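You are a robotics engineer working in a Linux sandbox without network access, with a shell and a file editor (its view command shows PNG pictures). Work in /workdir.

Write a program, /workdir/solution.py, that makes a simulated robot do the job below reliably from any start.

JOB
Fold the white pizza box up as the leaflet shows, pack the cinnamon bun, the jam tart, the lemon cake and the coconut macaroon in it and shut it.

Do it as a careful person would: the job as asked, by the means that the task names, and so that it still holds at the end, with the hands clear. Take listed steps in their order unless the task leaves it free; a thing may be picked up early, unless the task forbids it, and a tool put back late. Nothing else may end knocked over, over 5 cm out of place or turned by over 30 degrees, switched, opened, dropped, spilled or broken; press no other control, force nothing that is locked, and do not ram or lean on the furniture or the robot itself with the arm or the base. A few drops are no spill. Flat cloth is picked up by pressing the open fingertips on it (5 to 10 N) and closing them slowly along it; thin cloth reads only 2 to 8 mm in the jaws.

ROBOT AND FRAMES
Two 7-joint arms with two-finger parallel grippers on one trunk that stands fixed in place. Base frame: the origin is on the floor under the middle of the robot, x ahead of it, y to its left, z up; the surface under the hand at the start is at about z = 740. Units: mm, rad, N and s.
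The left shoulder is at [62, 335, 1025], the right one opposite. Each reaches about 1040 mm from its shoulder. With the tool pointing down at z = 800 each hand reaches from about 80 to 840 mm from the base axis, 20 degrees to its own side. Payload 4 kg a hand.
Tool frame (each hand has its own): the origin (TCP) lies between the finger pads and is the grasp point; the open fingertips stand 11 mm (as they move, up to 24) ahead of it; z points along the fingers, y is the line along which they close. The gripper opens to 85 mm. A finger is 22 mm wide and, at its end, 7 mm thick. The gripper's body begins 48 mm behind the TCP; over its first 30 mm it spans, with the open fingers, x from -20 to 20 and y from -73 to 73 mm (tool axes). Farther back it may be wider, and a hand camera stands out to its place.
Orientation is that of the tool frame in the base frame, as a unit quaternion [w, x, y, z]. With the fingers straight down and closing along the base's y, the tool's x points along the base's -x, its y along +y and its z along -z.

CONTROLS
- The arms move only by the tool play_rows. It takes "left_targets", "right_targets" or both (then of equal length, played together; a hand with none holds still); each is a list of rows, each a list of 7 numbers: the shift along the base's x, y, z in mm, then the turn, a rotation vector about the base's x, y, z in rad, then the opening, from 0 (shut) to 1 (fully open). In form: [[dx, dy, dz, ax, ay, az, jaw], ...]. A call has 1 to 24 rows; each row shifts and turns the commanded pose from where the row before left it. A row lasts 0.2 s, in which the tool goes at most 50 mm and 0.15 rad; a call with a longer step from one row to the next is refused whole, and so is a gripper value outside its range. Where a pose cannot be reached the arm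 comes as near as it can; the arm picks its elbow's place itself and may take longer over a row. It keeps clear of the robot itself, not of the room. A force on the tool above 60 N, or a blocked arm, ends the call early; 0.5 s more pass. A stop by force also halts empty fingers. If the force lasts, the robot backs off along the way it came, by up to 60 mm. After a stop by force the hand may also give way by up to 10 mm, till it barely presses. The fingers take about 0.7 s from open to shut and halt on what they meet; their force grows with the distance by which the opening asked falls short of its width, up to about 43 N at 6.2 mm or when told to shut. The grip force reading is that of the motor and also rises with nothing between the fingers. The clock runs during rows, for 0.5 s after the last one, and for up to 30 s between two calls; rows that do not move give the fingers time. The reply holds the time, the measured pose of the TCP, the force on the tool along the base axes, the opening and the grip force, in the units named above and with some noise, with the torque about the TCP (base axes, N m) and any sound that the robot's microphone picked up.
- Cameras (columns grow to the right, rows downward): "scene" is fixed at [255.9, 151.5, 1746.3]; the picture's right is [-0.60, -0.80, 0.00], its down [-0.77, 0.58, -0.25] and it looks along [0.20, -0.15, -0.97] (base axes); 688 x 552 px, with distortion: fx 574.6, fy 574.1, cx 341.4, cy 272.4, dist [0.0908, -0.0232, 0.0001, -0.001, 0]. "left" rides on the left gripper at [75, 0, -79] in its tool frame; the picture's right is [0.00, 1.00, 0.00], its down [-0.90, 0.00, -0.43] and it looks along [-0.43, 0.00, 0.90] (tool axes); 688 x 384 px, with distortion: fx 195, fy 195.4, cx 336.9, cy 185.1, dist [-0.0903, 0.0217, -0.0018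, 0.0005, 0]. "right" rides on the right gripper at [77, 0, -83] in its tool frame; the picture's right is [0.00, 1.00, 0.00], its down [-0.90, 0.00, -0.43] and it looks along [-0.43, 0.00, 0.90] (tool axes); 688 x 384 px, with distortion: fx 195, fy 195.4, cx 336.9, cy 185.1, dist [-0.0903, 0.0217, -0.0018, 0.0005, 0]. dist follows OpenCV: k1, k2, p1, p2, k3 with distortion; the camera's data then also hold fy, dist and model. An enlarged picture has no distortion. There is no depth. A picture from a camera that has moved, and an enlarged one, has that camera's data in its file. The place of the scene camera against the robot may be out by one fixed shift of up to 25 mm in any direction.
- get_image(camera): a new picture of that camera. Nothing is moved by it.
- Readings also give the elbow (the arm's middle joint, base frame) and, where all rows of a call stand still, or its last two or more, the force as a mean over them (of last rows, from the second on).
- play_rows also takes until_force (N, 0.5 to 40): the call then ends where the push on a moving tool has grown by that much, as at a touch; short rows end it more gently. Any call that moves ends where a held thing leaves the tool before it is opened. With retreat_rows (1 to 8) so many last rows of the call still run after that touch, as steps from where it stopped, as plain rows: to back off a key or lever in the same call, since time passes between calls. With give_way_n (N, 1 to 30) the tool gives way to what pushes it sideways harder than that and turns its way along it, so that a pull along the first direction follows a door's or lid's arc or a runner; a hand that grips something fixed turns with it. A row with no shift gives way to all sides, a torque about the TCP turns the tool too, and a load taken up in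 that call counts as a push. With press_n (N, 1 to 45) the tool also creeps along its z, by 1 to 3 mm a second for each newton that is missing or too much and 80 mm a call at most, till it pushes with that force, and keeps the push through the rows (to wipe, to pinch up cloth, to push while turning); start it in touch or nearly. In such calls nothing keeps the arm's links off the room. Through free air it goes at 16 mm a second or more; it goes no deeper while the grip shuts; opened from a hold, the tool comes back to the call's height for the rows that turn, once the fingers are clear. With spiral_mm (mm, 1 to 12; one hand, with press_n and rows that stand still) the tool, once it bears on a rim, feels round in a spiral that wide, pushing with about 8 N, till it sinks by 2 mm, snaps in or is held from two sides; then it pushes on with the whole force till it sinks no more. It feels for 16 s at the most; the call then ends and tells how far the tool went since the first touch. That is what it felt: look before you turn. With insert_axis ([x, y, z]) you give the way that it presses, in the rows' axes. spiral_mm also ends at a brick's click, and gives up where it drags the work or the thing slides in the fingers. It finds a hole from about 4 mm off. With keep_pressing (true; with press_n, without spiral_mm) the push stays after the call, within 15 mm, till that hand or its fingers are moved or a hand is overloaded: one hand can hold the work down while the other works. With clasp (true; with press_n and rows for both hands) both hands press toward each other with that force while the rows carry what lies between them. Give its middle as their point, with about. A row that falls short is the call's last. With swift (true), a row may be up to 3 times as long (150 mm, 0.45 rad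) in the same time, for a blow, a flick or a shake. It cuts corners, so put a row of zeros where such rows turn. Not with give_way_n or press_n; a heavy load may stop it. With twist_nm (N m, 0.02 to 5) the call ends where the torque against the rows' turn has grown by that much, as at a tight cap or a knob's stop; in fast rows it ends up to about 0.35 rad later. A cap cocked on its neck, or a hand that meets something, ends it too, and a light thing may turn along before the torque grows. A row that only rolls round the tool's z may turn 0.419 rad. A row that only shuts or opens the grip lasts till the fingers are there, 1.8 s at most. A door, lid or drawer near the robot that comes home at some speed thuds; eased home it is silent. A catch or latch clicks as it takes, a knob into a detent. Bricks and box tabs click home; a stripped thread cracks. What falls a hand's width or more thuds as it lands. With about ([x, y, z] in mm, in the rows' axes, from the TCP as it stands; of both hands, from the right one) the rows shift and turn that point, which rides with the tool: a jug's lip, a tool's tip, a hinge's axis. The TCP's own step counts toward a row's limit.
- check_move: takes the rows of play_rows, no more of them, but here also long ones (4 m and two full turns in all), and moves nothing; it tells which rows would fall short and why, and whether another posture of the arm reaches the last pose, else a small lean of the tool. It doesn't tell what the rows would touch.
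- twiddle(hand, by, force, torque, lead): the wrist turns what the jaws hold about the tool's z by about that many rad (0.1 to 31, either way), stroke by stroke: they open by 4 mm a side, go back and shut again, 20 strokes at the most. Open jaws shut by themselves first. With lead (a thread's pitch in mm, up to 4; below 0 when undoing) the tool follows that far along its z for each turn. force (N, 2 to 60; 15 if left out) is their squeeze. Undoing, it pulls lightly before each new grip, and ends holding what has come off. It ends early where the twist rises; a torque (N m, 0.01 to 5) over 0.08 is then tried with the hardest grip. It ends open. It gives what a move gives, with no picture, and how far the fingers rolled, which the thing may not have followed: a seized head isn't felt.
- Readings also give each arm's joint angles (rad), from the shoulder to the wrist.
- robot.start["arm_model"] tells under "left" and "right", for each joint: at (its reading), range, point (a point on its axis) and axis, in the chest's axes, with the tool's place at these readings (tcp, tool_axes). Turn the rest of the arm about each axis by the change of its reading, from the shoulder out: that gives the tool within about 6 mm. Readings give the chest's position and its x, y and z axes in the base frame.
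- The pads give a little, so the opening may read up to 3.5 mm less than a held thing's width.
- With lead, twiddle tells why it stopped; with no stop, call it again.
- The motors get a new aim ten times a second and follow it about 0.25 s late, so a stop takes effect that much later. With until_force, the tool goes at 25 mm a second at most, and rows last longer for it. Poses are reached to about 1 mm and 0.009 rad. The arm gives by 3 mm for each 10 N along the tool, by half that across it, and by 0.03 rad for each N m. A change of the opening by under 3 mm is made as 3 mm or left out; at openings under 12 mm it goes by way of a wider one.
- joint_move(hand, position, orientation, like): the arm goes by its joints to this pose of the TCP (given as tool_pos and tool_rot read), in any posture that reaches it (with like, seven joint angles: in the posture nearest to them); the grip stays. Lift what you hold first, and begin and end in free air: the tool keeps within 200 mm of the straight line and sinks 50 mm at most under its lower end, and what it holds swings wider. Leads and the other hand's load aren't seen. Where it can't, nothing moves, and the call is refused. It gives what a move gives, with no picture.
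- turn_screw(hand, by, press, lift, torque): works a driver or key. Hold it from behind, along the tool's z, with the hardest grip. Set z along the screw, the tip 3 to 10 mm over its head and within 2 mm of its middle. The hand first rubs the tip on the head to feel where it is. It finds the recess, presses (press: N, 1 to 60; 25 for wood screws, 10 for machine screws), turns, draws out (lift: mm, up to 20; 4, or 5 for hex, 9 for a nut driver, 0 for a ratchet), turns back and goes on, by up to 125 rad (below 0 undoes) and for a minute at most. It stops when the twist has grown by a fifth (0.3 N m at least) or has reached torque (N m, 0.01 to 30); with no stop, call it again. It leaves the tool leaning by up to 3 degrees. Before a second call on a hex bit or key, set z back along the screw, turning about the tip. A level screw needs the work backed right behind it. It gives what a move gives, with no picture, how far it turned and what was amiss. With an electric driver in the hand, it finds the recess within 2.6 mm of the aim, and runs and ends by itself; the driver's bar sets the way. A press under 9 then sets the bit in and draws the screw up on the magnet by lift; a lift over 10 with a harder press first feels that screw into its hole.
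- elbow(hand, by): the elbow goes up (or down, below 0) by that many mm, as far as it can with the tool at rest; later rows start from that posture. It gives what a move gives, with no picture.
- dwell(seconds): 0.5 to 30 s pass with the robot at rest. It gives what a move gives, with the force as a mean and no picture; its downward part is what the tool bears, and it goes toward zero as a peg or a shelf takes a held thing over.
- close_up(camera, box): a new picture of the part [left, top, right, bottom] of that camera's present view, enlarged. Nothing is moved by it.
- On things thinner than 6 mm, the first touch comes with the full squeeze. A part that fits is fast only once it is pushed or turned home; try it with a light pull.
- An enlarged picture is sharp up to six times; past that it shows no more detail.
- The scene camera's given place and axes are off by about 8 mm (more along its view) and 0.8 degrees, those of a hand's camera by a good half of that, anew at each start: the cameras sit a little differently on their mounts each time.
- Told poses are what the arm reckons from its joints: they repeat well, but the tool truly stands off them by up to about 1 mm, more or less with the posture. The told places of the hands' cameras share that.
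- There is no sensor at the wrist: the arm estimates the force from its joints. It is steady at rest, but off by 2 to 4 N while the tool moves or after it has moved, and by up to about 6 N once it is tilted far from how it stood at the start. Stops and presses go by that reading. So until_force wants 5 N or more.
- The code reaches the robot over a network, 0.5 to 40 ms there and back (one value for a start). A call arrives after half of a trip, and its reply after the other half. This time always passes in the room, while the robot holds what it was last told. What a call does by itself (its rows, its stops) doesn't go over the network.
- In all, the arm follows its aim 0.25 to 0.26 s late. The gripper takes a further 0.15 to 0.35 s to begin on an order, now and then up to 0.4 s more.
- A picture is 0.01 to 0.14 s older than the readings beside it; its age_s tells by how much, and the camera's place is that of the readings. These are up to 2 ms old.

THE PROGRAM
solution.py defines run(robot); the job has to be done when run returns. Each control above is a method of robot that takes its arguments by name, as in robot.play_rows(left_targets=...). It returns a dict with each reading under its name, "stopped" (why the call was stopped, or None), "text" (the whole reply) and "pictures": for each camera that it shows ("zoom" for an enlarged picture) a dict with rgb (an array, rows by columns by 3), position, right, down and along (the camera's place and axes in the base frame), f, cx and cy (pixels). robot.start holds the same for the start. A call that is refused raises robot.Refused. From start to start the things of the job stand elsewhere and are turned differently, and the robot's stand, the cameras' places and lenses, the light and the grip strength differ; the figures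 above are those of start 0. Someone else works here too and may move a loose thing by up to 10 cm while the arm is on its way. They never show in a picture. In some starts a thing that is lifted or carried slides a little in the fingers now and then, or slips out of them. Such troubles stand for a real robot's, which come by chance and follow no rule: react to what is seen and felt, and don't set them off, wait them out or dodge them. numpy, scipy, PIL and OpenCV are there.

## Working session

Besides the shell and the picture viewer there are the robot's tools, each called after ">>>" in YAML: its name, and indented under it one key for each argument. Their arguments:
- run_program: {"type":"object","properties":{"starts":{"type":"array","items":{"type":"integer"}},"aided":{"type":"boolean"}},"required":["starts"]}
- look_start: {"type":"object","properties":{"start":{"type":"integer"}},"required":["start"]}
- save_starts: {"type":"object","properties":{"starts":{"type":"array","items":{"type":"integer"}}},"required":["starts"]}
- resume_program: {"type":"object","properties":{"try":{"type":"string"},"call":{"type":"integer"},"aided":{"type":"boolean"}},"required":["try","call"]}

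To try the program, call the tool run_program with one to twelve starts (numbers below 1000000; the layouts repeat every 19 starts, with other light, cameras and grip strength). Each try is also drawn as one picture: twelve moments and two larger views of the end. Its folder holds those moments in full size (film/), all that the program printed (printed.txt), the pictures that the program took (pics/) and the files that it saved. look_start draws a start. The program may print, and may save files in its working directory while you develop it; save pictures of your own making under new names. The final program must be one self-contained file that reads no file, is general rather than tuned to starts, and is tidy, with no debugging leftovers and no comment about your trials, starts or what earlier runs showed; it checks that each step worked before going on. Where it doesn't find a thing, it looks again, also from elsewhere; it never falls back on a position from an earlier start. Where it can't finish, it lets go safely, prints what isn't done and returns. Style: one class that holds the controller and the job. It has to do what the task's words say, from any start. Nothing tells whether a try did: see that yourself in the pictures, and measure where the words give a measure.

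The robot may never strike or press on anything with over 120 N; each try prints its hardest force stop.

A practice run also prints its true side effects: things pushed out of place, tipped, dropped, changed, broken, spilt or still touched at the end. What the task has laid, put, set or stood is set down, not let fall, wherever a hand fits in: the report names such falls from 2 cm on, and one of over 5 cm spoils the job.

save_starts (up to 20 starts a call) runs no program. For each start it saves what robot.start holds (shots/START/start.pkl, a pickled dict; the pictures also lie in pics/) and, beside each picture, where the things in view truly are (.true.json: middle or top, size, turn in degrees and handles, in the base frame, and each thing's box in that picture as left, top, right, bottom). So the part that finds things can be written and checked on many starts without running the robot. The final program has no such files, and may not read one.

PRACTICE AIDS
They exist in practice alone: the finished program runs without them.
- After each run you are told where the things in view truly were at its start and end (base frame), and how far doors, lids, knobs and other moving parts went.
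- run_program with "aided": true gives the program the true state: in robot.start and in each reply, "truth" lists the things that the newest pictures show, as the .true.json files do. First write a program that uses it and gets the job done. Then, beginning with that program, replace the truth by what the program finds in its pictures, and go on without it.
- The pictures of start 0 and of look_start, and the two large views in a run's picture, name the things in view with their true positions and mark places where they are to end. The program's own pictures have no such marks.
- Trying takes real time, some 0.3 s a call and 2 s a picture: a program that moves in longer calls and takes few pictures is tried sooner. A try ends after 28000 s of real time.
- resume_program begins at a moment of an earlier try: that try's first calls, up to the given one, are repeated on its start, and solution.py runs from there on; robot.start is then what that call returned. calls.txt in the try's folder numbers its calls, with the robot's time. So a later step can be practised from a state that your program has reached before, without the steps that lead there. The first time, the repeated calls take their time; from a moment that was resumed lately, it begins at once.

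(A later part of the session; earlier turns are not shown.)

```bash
        return False

    def look(self, hand, *creases):
        """Measures anew where the box is and how the named creases stand, if need be from higher up."""
        for shift in ((0, 0), (0, 70), (70, -70), None):
            if self.settle([self.picture(each) for each in SHOULDER if each in (hand, self.holder)], creases):
                return
            if shift:
                high = self.risen(hand, 240)
                self.move(hand, high, self.pose(hand, (*self.tip(hand)[:2] + shift, 240), down(FAR)))
        raise JobFailed('the box is not to be seen')

    def inspect(self, hand, y, camera, *creases, height=130):
        """Looks at the box from above its middle line."""
        self.move(hand, self.risen(hand, height - 40), self.pose(hand, (0, y, height), down(camera)))
        self.look(hand, *creases)

    def spot_pastry(self, view, pastry, middle, reach, shun=()):
        """The likeliest place of a pastry within reach of a middle, and how much it looks like it there."""
        grid = level_grid(middle[:2] - reach - 36, middle[:2] + reach + 36, 1.0, 22)
        rgb = sample(view['rgb'], self.project(view, grid))
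        tint = cv2.GaussianBlur(tints(rgb), (0, 0), 1.5) - self.white
        rise = np.gradient(tint, axis=0) + 1j * np.gradient(tint, axis=1)
        rise *= self.in_sight(view, grid)[..., None] / np.sqrt(np.sum(abs(rise) ** 2, -1, keepdims=True) + 0.008 ** 2)
        around = np.add.outer(np.arange(-36, 37), 1j * np.arange(-36, 37))[..., None]
        radius = abs(around)

        def mean(image, weight, factor=1):
            return fftconvolve(image, factor * weight / weight.sum(), 'same').real

        rim = mean(rise, np.exp(-((radius - pastry.radius) / 1.5) ** 2), np.exp(-1j * np.angle(around)))
        off_tint = np.linalg.norm(mean(np.minimum(tint, 0.7), (radius > 8) & (radius < 18)) - pastry.tint, axis=-1)
        score = np.linalg.norm(rim, axis=-1) - 3 * np.maximum(off_tint - pastry.leeway, 0)
        if pastry.specks and view['f'] > 2 * (view['position'][2] - TABLE):
            xx, xy, yy = (ndimage.gaussian_filter(np.log(rgb[..., 2] + 12), 1.1, order)
                          for order in ((2, 0), (1, 1), (0, 2)))
            specks = ndimage.maximum_filter((xx + yy) / 2 - np.hypot((xx - yy) / 2, xy), 7)
            specks = np.clip(specks / 0.008 - 0.7, 0, 1)[..., None]
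            score += (mean(specks, radius < 23) - mean(specks, (radius > 25) & (radius < 33)))[..., 0]
        for place in shun:
            score[np.linalg.norm(grid - place, axis=-1) < 25] = 0
        score, grid = score[36:-36, 36:-36], grid[36:-36, 36:-36]
        return grid[np.unravel_index(score.argmax(), score.shape)], score.max()

''')
f='src/p5_fold.py'
between(f,'    def retire','    def hold(','''    def retire(self, *hands):
        """Takes hands up and away to their own sides."""
        height = max(self.outline(*PANELS)[:, 2].max() + 35, 130)
        self.play({hand: [self.risen(hand, height), lookout(hand, -30, 200)] for hand in hands})

''')
between(f,'    def lift_edge','    def turn_ear','''    def lift_edge(self, hand, name, y, top):
        """Raises a lying panel by pushing on its cut edge with the fingers' stiff narrow side and dragging that up."""
        panel = PANELS[name]
        out = unit(panel.way)
        sideways = panel.way in (NEAR, FAR)
        hinge = np.array([panel.hinge[0], y if sideways else panel.hinge[1], 0])
        axes = down(FAR if sideways else panel.way)
        pad = np.array([-11 * np.sign(axes[:, 0] @ out), 0, 0])
        force = 13.0

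        def at(radius, height, push=(0, 0, 0)):
            return self.pose(hand, hinge + radius * out + height * UP, axes, pad=pad, push=push)

        radius, gap, _ = panel.length * unit(max(self.angles[name], 0))
        self.move(hand, self.risen(hand, 80), at(radius + 8, 80), at(radius + 8, 8))
        self.move(hand, at(radius + 8, 0, -4 * UP), at(radius, 0, -4 * UP), at(radius, 0, -4 * UP - 9 * out), step=4)
        for _ in range(2):
            self.trim({hand: -force * out - 3 * UP, self.holder: force / 2 * out - 31 * UP})
        self.log('push')
        reached, trace = 0.0, ''
        for _ in range(18):
            contact = self.tip(hand) + axes @ pad - hinge
            angle = azimuth_of((contact @ out, contact[2] + gap))
            along, under = slope(panel.way, angle)
            pressure = -self.push(hand) @ along
            trace += f' |{angle:.0f} r{contact @ along:.0f} N{pressure:.0f} T{-self.push(hand) @ under:.0f}'
            if pressure < 0.35 * force or (contact + gap * UP) @ along < panel.length - 12:
                break
            reached = angle
            if angle > top:
                break
            step = self.give(hand, self.aim[hand].place, 0.7 * (pressure - force) * along)
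            step -= self.axes @ slope(panel.way, angle + 3)[1] * (4 if angle < 12 else 7)
            self.move(hand, self.aim[hand]._replace(place=self.aim[hand].place + step), step=3.6)
        self.say(trace)
        pinned = self.aim[self.holder]
        eased = self.measured(self.holder).place + self.give(self.holder, pinned.place, -28 * UP)
        self.play({hand: [at(contact @ out, contact[2] + 3), at(panel.length + 14, contact[2] + 15)],
                   self.holder: [pinned._replace(place=eased)]}, step=15)
        self.angles[name] = max(self.angles[name], (0.5 if name == 'inner' else 0.6) * reached - 9)
        self.look(hand)

    def bend(self, hand, name, y, top):
        """Pushes a lifted side panel over to the angle top and keeps it there till the crease has set."""
        panel, start = PANELS[name], min(self.angles[name], 75)
        out, hinge = unit(panel.way), np.array([panel.hinge[0], y, CARD / 2])
        axes = down(BACK, 26, BACK)
        corners = np.array([(x, side * y, -z) for x in (-8, 8) for side in (1, -1)
                            for y, z in ((5.5, 0), (11, 6.5), (12.5, 11))]) @ axes.T

        def at(angle, force, off=(0, 0, 0)):
            along, under = slope(panel.way, angle)
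            if angle < 95:
                point = hinge + panel.length * along + CARD / 2 * under + 12.5 * out
                point[2] = max(point[2] - 15, 5)
                return self.pose(hand, point + off, axes, push=-force * out)
            corner = corners[np.argmin(corners @ under)] * [1, 0, 1]
            return self.pose(hand, hinge + (panel.length - 8) * along + CARD / 2 * under - corner, axes,
                             push=-force * under)

        self.move(hand, self.risen(hand, 55), at(start, 0, 12 * out + 45 * UP), at(start, 0, 9 * out))
        if self.move(hand, *[at(angle, 5) for angle in np.linspace(start, 90, 5)], step=15, until_force=25):
            self.move(hand, *[at(angle, 5) for angle in np.linspace(105, top, 5)], step=15)
            self.log('bent', [hand])
            self.wait(5)
            self.move(hand, *[at(angle, 0) for angle in np.linspace(top, 0.6 * top - 15, 5)], step=20)
            self.angles[name] = 0.57 * top
        self.move(hand, self.pose(hand, self.tip(hand) + 6 * out, axes))

''')
sub(f,("        return 1.0 < self.state[hand + '_opening'] < 6.0\n",'''
    def pinch_from_above(self, hand, name):
        """Pinches the panel at an end of the blank where it already stands up."""
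        panel = PANELS[name]
        above = self.pose(hand, (*panel.hinge, 75) + 27 * unit(panel.way), down(FAR, 20, panel.way), 44)
        self.move(hand, above, above, self.end_pose(hand, name, 0, 20, 44), step=25)
        self.grip(hand, 0)
        self.log('pinch', [hand])
'''),
("self.move(hand, at(start, max(self.tip(hand)[2], 45), 0), *[at(start, 45, 36)] * 3, at(start, 6, 36), step=25)",
 "self.move(hand, self.risen(hand, 55), *[at(start, 50, 36)] * 2, at(start, 6, 36), step=25)"))
between(f,'    def slide_box',None,'''    def slide_box(self, hand, wall, camera, opening, stages):
        """Takes the box by a spot of a wall and slides it to the best place for the coming stages of work."""
        target = self.best_place(stages)
        for _ in range(3):
            if np.linalg.norm((target - self.box) * (1, 1, 3)) < 15:
                return
            self.let_go()
            self.retire(*set(SHOULDER) - {hand})
            above, astride = (self.pose(hand, (*wall, z), down(camera), 40) for z in (75, 22))
            self.move(hand, above, above, astride, step=25)
            self.grip(hand, opening)
            grip, path = self.aim[hand], []
            for part in np.linspace(0, 1, 7):
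                x, y, yaw = part * (target - self.box)
                rotation = turn(yaw * UP)
                path.append(Pose(self.origin + (x, y, 0) + rotation @ (grip.place - self.origin),
                                 rotation @ grip.axes, opening))
            self.haul(hand, *path, step=15, swing=3)
            done = np.argmin([np.linalg.norm(pose.place - self.aim[hand].place) for pose in path]) / 6
            self.log(f'slid {self.box} {target}', [hand])
            self.box = self.box + done * (target - self.box)
            self.grip(hand, 40)
            self.inspect(hand, 2 * wall[1] if camera == BACK else -20, camera)

''')
E
cat > src/p6_job.py <<'E'
    # ---------------------------------------------------------------- the leaflet's steps

    def side_needs(self, side):
        """The spaces (x, y, radius) that raising a side needs, and the spots that the hands' wrists have to reach."""
        spaces = [(side * 145, y, 20) for y in (-20, 30)] + [(-185, 5, 20)] * (side < 0)
        return spaces, [(self.aft, side * 140, 0)] * 3

    def tray_needs(self):
        spaces = [(x, y, 20) for x in (-115, 115) for y in (-115, 115)] + [(-150, y, 15) for y in (-140, -60, 60)]
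        reaches = [(self.aft, -100, 125), (self.aft, 100, 125), (self.fore, -80, -125), (self.fore, 0, -45),
                   (self.fore, 0, -190)]
        return spaces + [(0, -205, 25), (-60, -185, 20), (60, -185, 20)], reaches

    def lid_needs(self):
        spaces = [(140, 200, 15), (-175, 200, 20), (-150, 260, 15), (0, 345, 25), (0, -120, 20), (80, -100, 20),
                  (-80, -100, 20), (-150, -60, 15), (-150, 60, 15)]
        return spaces, [(self.fore, 0, 20), (self.aft, 0, 330), (self.aft, 0, 82)] + [
            (self.aft, side * 128, 200) for side in (1, -1)] * 3

    def stand_up(self, name, held_at, least, top):
        """Raises a side or a wing and overbends it till it rests at the angle least or more."""
        hand, y = self.aft, held_at + 35
        ears = [ear for ear, panel in PANELS.items() if panel.parent == name]
        for attempt in range(6):
            self.hold(self.fore, held_at)
            if self.angles[name] < 18:
                self.inspect(hand, y + 65, FAR)
                self.lift_edge(hand, name, y, 55)
            if self.angles[name] >= 18:
                self.bend(hand, name, y, top)
                self.angles.update({ear: min(self.angles[ear], -20.0) for ear in ears})
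                self.inspect(hand, y + 50, BACK, name, *ears)
                if self.angles[name] >= least - attempt:
                    return
                if self.angles[name] > 70:
                    top = min(top + (least + 3 - self.angles[name]) / 0.6, 168)
        raise JobFailed(f'a {name[0]} does not stay up')

    def fold_sides(self):
        """Raises the handier side, draws the box by it to a good place and raises the other one."""
        def trouble(side):
            spot = self.origin + self.axes @ (side * 140, 0, 0)
            span = np.linalg.norm((spot - SHOULDER[self.aft])[:2])
            wound = abs(twist(self.aft, spot, self.axes @ down(BACK)))
            lack = max(self.lack(self.box[None], *space)[0] for space in self.side_needs(side)[0])
            return 4 * lack + abs(span - np.clip(span, 320, 620)) + 2 * max(wound - 150, 0)

        first = min((1, -1), key=trouble)
        self.stand_up(('side', first), -30, 86, 158)
        self.slide_box(self.aft, (first * 76.5, 20), BACK, 0,
                       [(1, *self.side_needs(-first)), (1, *self.tray_needs()), (0.1, *self.lid_needs())])
        self.stand_up(('side', -first), -30, 86, 158)

    def fold_ears(self):
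        for kind, hand, holder, end, least, top in (('back ear', self.aft, self.fore, 1, 87, 171),
                                                    ('front ear', self.fore, self.aft, -1, 78, 157)):
            for name in ((kind, 1), (kind, -1)):
                for attempt in range(5):
                    self.hold(holder, -30 * end)
                    self.inspect(hand, 70 * end, 90 * end, name, ('side', name[1]))
                    if self.angles[name] >= least - attempt:
                        break
                    self.turn_ear(hand, name, top + 4 * attempt)
                    self.angles[name] = least + 5
                else:
                    raise JobFailed(f'a {kind} does not stay turned in')

    def take_end(self, hand, name, holder, held_at):
        """Lifts the panel at one end of the blank far enough to pinch it, and pinches it."""
        for _ in range(4):
            self.hold(holder, held_at)
            self.inspect(hand, PANELS[name].hinge[1], FAR, *[name] * bool(self.angles[name]))
            if self.angles[name] < 17:
                self.lift_edge(hand, name, 0, 56)
            if self.angles[name] >= 17:
                (self.scoop if self.angles[name] < 48 else self.pinch_from_above)(hand, name)
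                if self.holds(hand) and self.state[hand + '_opening'] < 2 * CARD:
                    return
                self.grip(hand, 36)
        raise JobFailed('an end of the blank cannot be lifted')

    def raise_front(self):
        hand = self.fore
        for _ in range(3):
            self.take_end(hand, 'inner', self.aft, 30)
            if self.haul(hand, *[self.end_pose(hand, 'inner', chain, max(30 - chain / 2, 0))
                                 for chain in range(10, 101, 10)], step=10):
                self.log('hoist', [hand])
                self.wait(4)
                self.move(hand, *[self.pose(hand, (0, -82, 80), down(FAR), 70)] * 4,
                          self.pose(hand, (0, -90, 115), down(FAR), 70), step=15)
                self.angles.update(front=52.0, inner=12.0)
            self.inspect(hand, -120, FAR, 'front', 'inner', height=150)
            if self.angles['front'] > 12:
                return
        raise JobFailed('the front wall does not come up')

    def crease_inner(self):
        """Pushes the front wall upright and the inner wall over the ears."""
        def at(y, z, force=0):
            return self.pose(self.fore, (0, y, z), down(FAR), push=-force * UP)

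        for _ in range(3):
            outside = self.outline('front', 'inner')[:, 1].min() - 18
            sweep = [(-93 - 52 * c, max(53 * s - 2, 4))
                     for c, s, _ in map(unit, np.linspace(min(self.angles['front'], 55), 55, 3))]
            self.move(self.fore, at(outside, 115), at(outside, sweep[0][1]), step=25)
            self.move(self.fore, *[at(y, z) for y, z in sweep + [(-95, 48), (-85, 66), (-68, 76), (-52, 70), (-42, 57)]],
                      step=10)
            self.log('over', [self.fore])
            self.move(self.fore, at(-43, 45, 5), at(-46, 38, 6), step=6)
            self.log('down', [self.fore])
            self.wait(5)
            self.move(self.fore, at(-46, 58), at(-70, 80), at(-100, 90), at(-130, 110), step=15)
            self.angles.update(front=52.0, top=47.0, inner=25.0)
            self.inspect(self.fore, -120, FAR, 'front', 'inner')
            if self.angles['front'] + self.angles['top'] + self.angles['inner'] > 95:
                return
        raise JobFailed('the inner wall does not take its crease')

    def roll_inner(self):
        """With one finger against the front wall, hooks the inner wall down with the other and squeezes."""
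        hand = self.fore

        def at(y, z, lean, opening):
            axes = down(FAR, lean, FRONT)
            return self.pose(hand, (0, y, z), axes, opening, (0, -np.sign(axes[1, 1]) * opening / 2, 0))

        self.move(hand, *[at(-185, 100, 0, 85)] * 3, at(-150, 60, 55, 85), at(-135, 36, 55, 85), step=30)
        self.move(hand, at(-107, 35, 55, 85), at(-95, 42, 55, 85), at(-82, 44, 55, 85), step=8)
        self.move(hand, *[at(-82, 44, 55, opening) for opening in (77, 69, 61, 53, 46, 46)])
        self.log('hook', [hand])
        path = []
        for dip, height in ((-30, 44), (-15, 41), (0, 38), (15, 35), (30, 32), (45, 32), (55, 29), (63, 26)):
            c, s, _ = unit(dip)
            y, z = 2.7 + 36 * c + 1.5 * s, 57 - 36 * s + 1.5 * c - height
            path.append(at(-82, height - 2, max(0, azimuth_of((y, z))), np.hypot(y, z)))
        for part in (path[:3], path[3:6], path[6:]):
            self.move(hand, *part, step=3, swing=4.5)
            self.log('roll', [hand])
        self.move(hand, at(-83, 12, 0, 20), step=4)
        self.log('deep', [hand])
        for y, opening in ((-83, 16), (-83, 12), (-82, 8)):
            self.move(hand, *[at(y, 12, 0, opening)] * 3)
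        self.log('squeezed', [hand])

    def press_tabs(self):
        """Keeps the double wall squeezed and presses on its top till the tabs click into their slots."""
        self.move(self.fore, *[self.pose(self.fore, (0, -78, 12), down(FAR), 22)] * 3)
        self.move(self.fore, self.pose(self.fore, (-45, -78.4, 13), down(FAR), 22), step=10)
        self.grip(self.fore, 6)
        self.log('cage', [self.fore])
        if self.state[self.fore + '_opening'] < 14:
            self.let_go()
            axes = down(BACK, 35, BACK)

            def at(y, z, force=0):
                return self.pose(self.aft, (45, y, z), axes, push=-force * UP)

            self.move(self.aft, at(-20, 80), at(-84, 70), step=15)
            self.clicks = 0
            for force in (15, 25, 32, 39):
                latched = self.clicks > 0
                self.move(self.aft, at(-84, 58, force), step=3)
                self.log('press')
                if latched:
                    break
            self.wait(3)
            self.move(self.aft, at(-84, 60), at(-84, 70), at(20, 90), step=15)
            self.move(self.aft, self.pose(self.aft, (0, 200, 150), down(BACK)))
        self.grip(self.fore, 50)

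    def fold_front(self):
        """Rolls the front wall over the ears and latches it, then draws the box to a good place for the lid."""
        self.raise_front()
        self.crease_inner()
        for _ in range(3):
            self.hold(self.aft, 30)
            self.roll_inner()
            self.press_tabs()
            sprung = dict(self.angles, front=54.0, top=55.0, inner=50.0)
            latched = dict(self.angles, front=89.5, top=93.0, inner=86.0)
            latched.update({(kind, side): 90.0 for kind in ('side', 'front ear') for side in (1, -1)})
            self.inspect(self.fore, -60, FAR, 'front', states=(latched, sprung))
            if self.angles['front'] > 80:
                self.angles.update(latched)
                self.slide_box(self.fore, (0, -78.4), FAR, 5, [(1, *self.lid_needs())])
                return
        raise JobFailed('the tabs do not go into their slots')

    def hoist_lid(self, up, back_down):
        """Takes the lid by its flap and swings it up and down again, through pairs of lid angle and lean."""
        hand = self.aft
        for _ in range(3):
            self.take_end(hand, 'flap', self.fore, 168)
            self.angles['flap'] = max(self.angles['flap'], 60.0)
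            self.hold(self.fore, -20)
            if self.haul(hand, *[self.end_pose(hand, 'flap', *pair) for pair in up], step=20):
                self.log('hoist')
                self.wait(3)
                if self.haul(hand, *[self.end_pose(hand, 'flap', *pair) for pair in back_down], step=20):
                    return
            self.grip(hand, 40)
            self.inspect(hand, 330, FAR, 'back', 'flap', height=280)
        raise JobFailed('the lid keeps slipping out of the fingers')

    def fold_back(self):
        """Creases the back wall by standing the lid up, lays the lid down again and creases its flap."""
        hand = self.aft
        for _ in range(2):
            self.hoist_lid([(chain, max(30 - chain, 0)) for chain in range(5, 91, 5)],
                           [(chain, 0) for chain in range(85, -1, -5)])
            self.move(hand, self.end_pose(hand, 'flap', 0, -20), step=5)
            self.log('flap')
            self.wait(4)
            self.move(hand, *[self.end_pose(hand, 'flap', 0, 20)] * 2)
            self.angles['flap'] = 70.0
            self.hold(self.fore, 168)
            self.grip(hand, 30)
            self.move(hand, self.pose(hand, (0, 310, 75), down(FAR, 20, BACK), 30), step=20)
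            self.angles['flap'] = 62.0
            self.inspect(hand, 280, FAR, 'flap')
            if self.angles['flap'] > 48:
                return
        raise JobFailed('the flap does not take its crease')

    def lid_pose(self, back, lid, radius):
        """Shut fingers behind the lid, so far from its hinge, with the back wall and the lid at these angles."""
        along, under = slope(BACK, back + lid)
        point = (0, 81.6, CARD / 2) + 49 * slope(BACK, back)[0] + radius * along + under * (0, 9, 3)
        return self.pose(self.aft, point, down(FAR, 20, BACK))

    def fold_lid(self):
        """Folds the wings, raises the lid again and creases its hinge."""
        hand, axes = self.aft, down(FAR, 20, BACK)
        for side in (1, -1):
            self.stand_up(('wing', side), 168, 89, 158)
        for top in (60, 75, 85):
            self.hoist_lid(*[[(chain, max(20 - 0.8 * chain, -30)) for chain in chains]
                             for chains in (range(5, top + 1, 5), range(top, 24, -5))])
            self.grip(hand, 50)
            self.angles['back'] = 12.0
            self.inspect(hand, 280, FAR, 'back', height=210)
            if self.outline('lid')[:, 2].max() < 24:
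                continue
            self.move(hand, self.pose(hand, (0, 330, 170), axes), self.pose(hand, (0, 315, 16), axes))
            self.move(hand, *[self.pose(hand, (0, 85, -25) + 202 * slope(BACK, back)[0], axes)
                              for back in (12, 20, 30, 40, 50, 60)],
                      *[self.lid_pose(back, lid, 140) for back, lid in ((70, 0), (80, 0), (90, 0), (90, 25))], step=20)
            self.log('creased', [hand])
            self.wait(5)
            self.move(hand, *[self.lid_pose(back, 0, 140) for back in (90, 75, 60, 45, 35)],
                      self.pose(hand, (0, 300, 130), axes), self.pose(hand, (0, 300, 220), axes), step=20)
            self.angles.update(back=44.0, lid=8.0)
            self.inspect(hand, 230, FAR, 'back', 'lid', height=250)
            if self.angles['back'] > 25:
                self.let_go()
                self.retire(hand)
                return
        raise JobFailed('the lid does not stay up')

    # ---------------------------------------------------------------- packing

    def way_to(self, point, axes, opening):
        """The left hand's way to a point, over the box's walls and round its raised lid."""
        start = self.tip('left')
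        start[2] = max(start[2], 74)
        stops = [start, point]
        line = np.linspace(start, point, 20)
        if np.any((abs(line[:, 0]) < 150) & (abs(line[:, 1] - 190) < 90) & (line[:, 2] < 225)):
            outer = max(start[0], point[0], key=abs)
            x = outer if abs(outer) > 165 else -165
            stops[1:1] = [(x, *start[1:]), (x, *point[1:])]
        return [self.risen('left', 74)] + [self.pose('left', stop, axes, opening) for stop in stops[1:]]

    def look_down_on(self, place, height, camera, opening):
        """A view from the left camera straight above a place of the base frame."""
        x, y, _ = self.local(place) - 75 * unit(camera)
        self.move('left', *self.way_to((x, y, height), down(camera), opening))
        return self.picture('left')

    def pinpoint(self, pastry, place):
        """Looks closely at the place where a pastry seems to be. Returns its exact place, or None."""
        for _ in range(3):
            near_box = np.abs(self.local(place)[:2]).max() < 90
            view = self.look_down_on(place, 80, FAR if near_box else self.camera_for(pastry), pastry.width + 12)
            middle = self.project(view, place).clip((110, 80), np.array(view['rgb'].shape[1::-1]) - (110, 80))
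            view = self.picture('left', [int(edge) for edge in (*middle - (110, 80), *middle + (110, 80))])
            guess, (place, score) = place, self.spot_pastry(view, pastry, place, 35)
            self.seen(pastry, place, score, 'close')
            if score < 0.62:
                return None
            if np.linalg.norm(place - guess) < 14:
                break
        return place

    def find_pastry(self, pastry, near):
        """Looks for a pastry from above a likely place, then from elsewhere."""
        shun = []
        for x, y in (near[:2] + (30, 0), (540, 240), (680, 200), self.box[:2] + (30, 0), (420, 200), (560, 60),
                     near[:2], self.box[:2] - (60, 0)):
            middle = np.array([x, y, TABLE])
            view = self.look_down_on(middle, 235, FAR, 85)
            for other in PASTRIES[PASTRIES.index(pastry) + 1:]:
                place, score = self.spot_pastry(view, other, middle, 260)
                if score > 0.62:
                    self.pastries[other] = place
            place, score = self.spot_pastry(view, pastry, middle, 260, shun)
            self.seen(pastry, place, score, 'wide')
            if score > 0.54:
                exact = self.pinpoint(pastry, place)
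                if exact is not None:
                    return exact
                shun = shun[-2:] + [place]
        raise JobFailed(f'the {pastry.name} is not to be seen')

    @staticmethod
    def camera_for(pastry):
        """The camera's azimuth with which the jaws lie along the box's diagonal at a pastry's place."""
        return 225 if np.prod(pastry.place) > 0 else 135

    def grip_axes(self, pastry, spot):
        """The tool axes with which the open fingers best clear the box and the other pastries."""
        others = [self.local(place)[:2] for other, place in self.pastries.items() if other != pastry]
        half = pastry.width / 2 + 6

        def clearance(camera):
            across, along = unit(camera)[:2], unit(camera + 90)[:2]
            tips, knuckles = (np.array([spot[:2] + x * across + side * y * along for x in (-10, 0, 10)
                                        for side in (1, -1) for y in (half, half + thickness)])
                              for thickness in (14, 26))
            beyond = np.abs(knuckles).max(1) - 78
            gaps = [np.min(beyond if np.abs(spot[:2]).max() > 78 else -beyond) - 3]
            gaps += [np.linalg.norm(tips - other, axis=1).min() - 25 for other in others]
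            return sum(min(gap, 6) for gap in gaps) - 0.01 * abs(camera - self.camera_for(pastry))

        return down(max(range(90, 271, 15), key=clearance))

    def pick(self, pastry, place):
        """Feels down to what a pastry stands on and takes it gently. Tells whether it is in the fingers."""
        hand, spot = 'left', self.local(place)
        axes, wide, tight = self.grip_axes(pastry, spot), pastry.width + 12, pastry.width - 6

        def at(z, opening):
            return self.pose(hand, (*spot[:2], z), axes, opening)

        self.move(hand, at(80, wide), at(58, wide), step=25)
        now, score = self.spot_pastry(self.picture(hand), pastry, place, 110)
        self.seen(pastry, now, score, 'hover')
        if score > 0.62 and np.linalg.norm(now - place) > 14:
            return False
        self.move(hand, at(-4, wide), step=4, until_force=6)
        ground = self.tip(hand)[2]
        self.log('touch', [hand])
        if ground > 16:
            return False
        self.move(hand, at(ground + 4, wide), *[at(max(ground, 0) + 2, tight)] * 4)
        self.log('grip ' + pastry.name, [hand])
        return self.holds(hand) and self.haul(hand, at(ground + 16, tight), step=5)

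    def set_down(self, pastry):
        """Carries the held pastry to its place in the box. Tells whether it got there in the fingers."""
        hand, axes, tight = 'left', down(self.camera_for(pastry)), self.aim['left'].opening

        def at(z, opening):
            return self.pose(hand, (*pastry.place, z), axes, opening)

        if not self.haul(hand, *self.way_to((*pastry.place, 74), axes, tight), step=25, swing=6):
            return False
        self.settle([self.picture(hand)], ())
        if not self.haul(hand, at(70, tight), at(24, tight), step=10, until_force=10):
            return False
        self.haul(hand, at(4, tight), step=2.5, until_force=5)
        self.log('placed', [hand])
        arrived, low = self.holds(hand), self.tip(hand)[2]
        self.move(hand, *[at(low + 1, pastry.width + 5)] * 4)
        self.move(hand, at(74, pastry.width + 5), step=15)
        return arrived

    def put_back(self, place):
        """Sets what the left hand still holds down where it came from."""
        hand, spot = 'left', self.local(place)
        axes, opening = down(FAR), self.aim[hand].opening
        self.haul(hand, *self.way_to((*spot[:2], 74), axes, opening), step=25)
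        self.move(hand, self.pose(hand, (*spot[:2], 1), axes, opening), step=4, until_force=6)
        self.grip(hand, opening + 16)

    def pack(self, pastry, near):
        """Puts one pastry in its place. Returns where it was found."""
        to_come = np.array([other.place for other in PASTRIES[PASTRIES.index(pastry) + 1:]]).reshape(-1, 2)
        found, now = [], None
        for _ in range(6):
            found.append(self.find_pastry(pastry, near) if now is None else now)
            arrived = self.pick(pastry, found[-1]) and self.set_down(pastry)
            if not arrived and self.holds('left'):
                self.put_back(found[-1])
            near, now = self.measured('left').place, None
            if arrived:
                meant = self.origin + self.axes @ (*pastry.place, 22)
                now = self.pinpoint(pastry, meant)
                self.pastries[pastry] = meant if now is None else now
                spot = self.local(self.pastries[pastry])[:2]
                if np.abs(spot).max() < 40 and np.all(np.linalg.norm(to_come - spot, axis=1) > 49):
                    return found[0]
        raise JobFailed(f'the {pastry.name} does not get into its place')

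    def pack_all(self):
        self.retire('right')
        near = np.array([510.0, 240.0])
        for pastry in PASTRIES:
            near = self.pack(pastry, near)

    # ---------------------------------------------------------------- shutting

    def close_lid(self, tuck):
        """One hand swings the lid over and presses it home while the other tucks the flap in, so deep."""
        fore, aft = self.fore, self.aft

        def finger(y, z, lean):
            return self.pose(fore, (0, y, z), down(FRONT, lean, FRONT), pad=(-11, 0, 0))

        def astride(gap, lean=None, opening=None):
            along, under = slope(FRONT, gap)
            point = (0, 81.6, 50.5) + 70 * along - CARD / 2 * under
            _, y, z = point - (0, 84, 27)
            axes = down(FAR, azimuth_of((-y, z)) if lean is None else lean, BACK)
            opening = min(85, np.hypot(y, z)) if opening is None else opening
            return self.pose(aft, point, axes, opening, (0, -np.sign(axes[1, 1]) * opening / 2, 0))

        self.move(fore, finger(-105, 90, 35), finger(-105, 38, 35), finger(-83, 38, 35), step=25)
        self.move(aft, *[self.pose(aft, (0, 300, z), down(FAR, 20, BACK)) for z in (230, 110)])
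        self.move(aft, *[self.lid_pose(*stage) for stage in (
            (35, 0, 140), (45, 5, 135), (55, 8, 125), (70, 5, 120), (80, 5, 120), (90, 5, 120), (90, 15, 115))],
            step=20)
        if self.move(aft, *[self.lid_pose(90, *stage) for stage in ((30, 100), (45, 85), (66, 72))], until_force=20):
            self.log('push')
            self.move(aft, *[astride(24, 20, opening) for opening in np.linspace(0, 85, 12)], astride(24), step=10)
            self.move(fore, finger(-110, 38, 35), finger(-112, 72, 8), step=15)
            self.move(fore, finger(-95, 70, 8), finger(-82, 63, 8), finger(tuck - 82, 57, 8), step=5)
            self.log('tuck')
            entered = self.move(aft, astride(18), astride(11), step=4, until_force=20)
            self.log('in')
            self.move(fore, finger(-100, 60, 8), finger(-150, 90, 8), step=15)
            if entered:
                self.move(aft, astride(5), astride(0), step=4, until_force=20)
                self.log('down', [aft])
                self.wait(6)
        here = self.aim[aft]
        self.move(aft, *[here._replace(place=here.place + self.axes @ away)
                         for away in ((0, 10, 5), (0, 60, 80), (0, 160, 150))], step=12)
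        self.retire(aft)

    def shut(self):
        self.retire(self.aft)
        self.inspect(self.fore, -60, FAR, 'back')
        for tuck in (15, 19, 17):
            self.close_lid(tuck)
            states = [dict(self.angles, back=back, lid=lid, flap=flap)
                      for back, lid, flap in ((88.0, 92.0, 88.0), (85.0, 75.0, 70.0), (55.0, 50.0, 64.0))]
            self.wait(10)
            self.inspect(self.fore, -110, FAR, 'lid', 'back', height=170, states=states)
            if abs(self.angles['back'] + self.angles['lid'] - 180) < 5:
                self.retire(self.fore)
                self.log('end', [])
                return
        raise JobFailed('the lid does not stay shut')

    # ---------------------------------------------------------------- the job

    def back_out(self):
        """Lets go of everything and lifts both hands."""
        self.let_go()
        for hand in SHOULDER:
            if self.holds(hand):
                self.grip(hand, min(self.state[hand + '_opening'] + 25, 85))
        self.play({hand: [self.risen(hand, 240)] for hand in SHOULDER}, step=20)

    def work(self):
        steps = {'find the blank': self.survey, 'raise the sides': self.fold_sides, 'turn the ears in': self.fold_ears,
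                 'latch the front wall': self.fold_front, 'crease the back wall and the flap': self.fold_back,
                 'fold the wings and raise the lid': self.fold_lid, 'pack the pastries': self.pack_all,
                 'shut the box': self.shut}
        for number, step in enumerate(steps.values()):
            try:
                step()
            except (JobFailed, self.robot.Refused) as trouble:
                self.back_out()
                print(f'Stopped: {trouble}. Not done: {", ".join(list(steps)[number:])}.')
                return
        print('The box is folded, packed and shut.')


def run(robot):
    BoxPacker(robot).work()
E
python3 - <<'E'
import sys; sys.path.insert(0,'/workdir/dev')
from ed import *
f='src/p5_fold.py'
between(f,'        def spots(at','        cost = 0.004','')
sub(f,("    def best_place(",'''    def spots(self, places, x, y):
        """Where a point of the box frame is with the box at each of many places, as complex numbers."""
        return places[:, :2] @ (1, 1j) + complex(self.mirror[0] * x, y) * np.exp(1j * np.radians(places[:, 2]))

    def lack(self, places, x, y, need):
        """By how much the free room round that point falls short of the need."""
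        cell = (self.spots(places, x, y) - complex(*CHART_LOW)) / CHART_PITCH
        return np.maximum(need - ndimage.map_coordinates(self.room, [cell.real, cell.imag], order=1), 0)

    def best_place('''),
("4 * lack(places, x, y, 15) + lack((places + self.box) / 2, x, y, 0)","4 * self.lack(places, x, y, 15) ** 2 + self.lack((places + self.box) / 2, x, y, 0) ** 2"),
("sum(lack(places, *space) for","sum(self.lack(places, *space) ** 2 for"),("abs(spots(places","abs(self.spots(places"),
("""        axes = down(way, 24, way)
""","""        axes = down(way, 24, way)
        other = self.aft if hand == self.fore else self.fore
        if not self.holds(other) and (self.tip(other)[1] - y) * np.sign(way) > -160:
            self.move(other, self.risen(other, 90), self.pose(other, (0, y, 130) - 170 * unit(way), down(FAR)))
"""))
f='src/p4_look.py'
between(f,'    def settle(','    def spot_pastry','''    def settle(self, views, creases=(), states=()):
        """Fits the box to the views, in each likely state, from where it was and from wherever else it may be."""
        box, angles = self.box, self.angles
        fits = []
        for state in states or [angles]:
            self.angles = state
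            self.search(views, box[:2] - 128, box[:2] + 132, box[2] + np.arange(-36, 37, 3))
            moved = np.linalg.norm((self.box - box) * (1, 1, 3)) > 6
            for doubt, start in [(0, box)] + [(8, self.box)] * int(moved):
                self.box, self.angles = start, dict(state)
                self.fit(views, creases, spans=(7, 4))
                for name in creases:
                    self.scan(views, name)
                self.fit(views, creases, spans=(4, 3))
                fits.append((self.merit(views) - doubt, self.box, self.angles))
        _, self.box, self.angles = max(fits, key=lambda fit: fit[0])
        if self.share(views) > 0.45:
            return True
        self.box, self.angles = box, angles
        return False

    def look(self, hand, *creases, states=()):
        """Measures anew where the box is and how the named creases stand, if need be from higher up."""
        away = 50 if hand == self.aft else -50
        for shift in ((0, 0), (70, away), (-140, 0), None):
            if self.settle([self.picture(each) for each in SHOULDER if each in (hand, self.holder)], creases, states):
                return
            if shift:
                self.move(hand, self.risen(hand, 240), self.pose(hand, (*self.tip(hand)[:2] + shift, 240), down(FAR)))
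        raise JobFailed('the box is not to be seen')

    def inspect(self, hand, y, camera, *creases, height=130, states=()):
        """Looks at the box from above its middle line."""
        self.move(hand, self.risen(hand, height - 40), self.pose(hand, (0, y, height), down(camera)))
        self.look(hand, *creases, states=states)

''')
sub('src/p6_job.py',("self.settle([self.picture(hand)], ())","self.settle([self.picture(hand)])"))
f='dev/aid.py'
between(f,'    def record(','    def snapshot','''    def view_of(s,hand,pic,tools):
        s.k+=1; tag='/'.join(f.name for f in traceback.extract_stack()[-8:-2] if f.name not in('run','stages','<listcomp>','<module>','wrap'))
        d={k:v for k,v in pic.items() if k!='rgb'}; d['png']=cv2.imencode('.png',pic['rgb'])[1]
        d.update(hand=hand,tag=tag,n=s.n,fore=s.fore,tools={h:tuple(v) for h,v in tools.items()},box=None if s.box is None else s.box.copy(),angles=dict(s.angles),mount={h:v.copy() for h,v in s.mount.items()})
        if 'white pizza box' in s.T: d.update(tbox=s.tbox(),tang=s.tang(),fresh=list(s.tang(True)),T={k:v for k,v in s.T.items() if not k.startswith('white pizza box ')})
        d['self']=s.snapshot(('room',))
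        pickle.dump(d,open(f'r_{s.n:03d}_{hand[0]}.pkl','wb'))
        return dict(super().view_of(hand,pic,tools),n=s.n)
    def settle(s,views,creases=(),states=()):
        t=time.process_time(); b0=s.box; pickle.dump(([v['n'] for v in views],creases,states),open(f'q_{s.n:03d}.pkl','wb'))
        ok=super().settle(views,creases,states); who=[f.name for f in traceback.extract_stack()[-5:-1] if f.name not in('look','inspect')][-1]
        o=f"{s.n} see {who} {'' if ok else 'NOT-OK '}{s.share(views):.2f} mv{np.linalg.norm((s.box-b0)[:2]):.0f} "+' '.join(f'{SH[k]}={s.angles[k]:.0f}' for k in creases)
        if 'white pizza box' in s.T:
            b=s.tbox(); d=s.axes.T@[*(s.box-b)[:2],0]; dy=wrapped(s.box[2]-b[2]); A=s.tang(True)
            o+=f" err({d[0]:.1f},{d[1]:.1f},{dy:.1f}) "+' '.join(f'{SH[k]}{s.angles[k]-v:+.0f}' for k,v in A.items() if abs(s.angles[k]-v)>(1.5 if k in creases else 4))
            bad=np.linalg.norm(d)>4 or abs(dy)>1.5 or any(abs(s.angles[k]-A[k])>7 for k in creases if k in A) or not ok
            if bad: o+=' BAD'
            if bad and s.cheat and 'white pizza box' in s.fresh:
                s.box=s.box+(b-s.box)*[1,1,0]-[0,0,dy]; s.angles=dict(s.angles); s.angles.update(A); ok=True
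        s.say(o); return ok
    cheat=False
    def seen(s,p,place,score,how):
        s.say(f"{s.n} {how} {p.name} {score:.2f} {s.local(place)[:2]}"+(f" err{s.axes.T[:2]@(place-s.T[p.name]['centre'])}" if p.name in s.fresh else ''))
''')
between(f,'class Truth','ALL=','class Truth(Aid):\n    cheat=True\n')
sub(f,("        s.fresh=set()\n","        if not(s.n and r.get('pictures') and s.pictured): s.fresh=set()\n        s.pictured=bool(r.get('pictures'))\n"))
open('/workdir/dev/e1.py','w').write("def run(robot):\n    Truth(robot).stages(ALL)\n")
sub('dev/mock.py',("B=G['BoxPacker']; le=B.lift_edge\nB.lift_edge=lambda s,*a:(le(s,*a),45)[1]\n","    def close_up(s,camera,box): json.dumps(box); r=s.get_image(camera); r['pictures']={'zoom':{k:v for k,v in r['pictures'][camera].items() if k not in('dist','fy')}}; return r\nB=G['BoxPacker']; time.sleep=lambda t:0\n"))
open('/workdir/dev/mockx.py','w').write('''
def lift(s,hand,name,*a): B.lift_edge(s,hand,name,*a); s.angles[name]=25.
done=set()
def settle(s,views,creases=(),states=()):
    b,a=s.box,dict(s.angles); k=(len(creases),len(states))
    if k not in done: done.add(k); G.get('Aid',B).settle(s,views,creases,states)
    s.box,s.angles=b,dict(states[0]) if states else a; return True
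def spot(s,view,p,middle,reach,shun=()):
    if (p.specks,reach) not in done: done.add((p.specks,reach)); B.spot_pastry(s,dict(view,f=999),p,middle,reach,shun)
    return (np.array([500,200,762.]) if reach>200 else middle),.9
def calibrate(s):
    b=s.box; v=B.calibrate(s); s.box=b; s.mount={h:np.zeros(6) for h in s.mount}; return [B.view_of(r['hand'],r,r['tools']) for r in R[4:]]
X=dict(lift_edge=lift,settle=settle,spot_pastry=spot,calibrate=calibrate,holds=lambda s,h:True)
''')
E
time bash dev/mk.sh
```

```text
FAILED JobFailed('the flat box is not to be seen')
real 8 sim 101.60000000000004
 86 42
real	0m10.507s
user	0m10.072s
sys	0m0.437s
```

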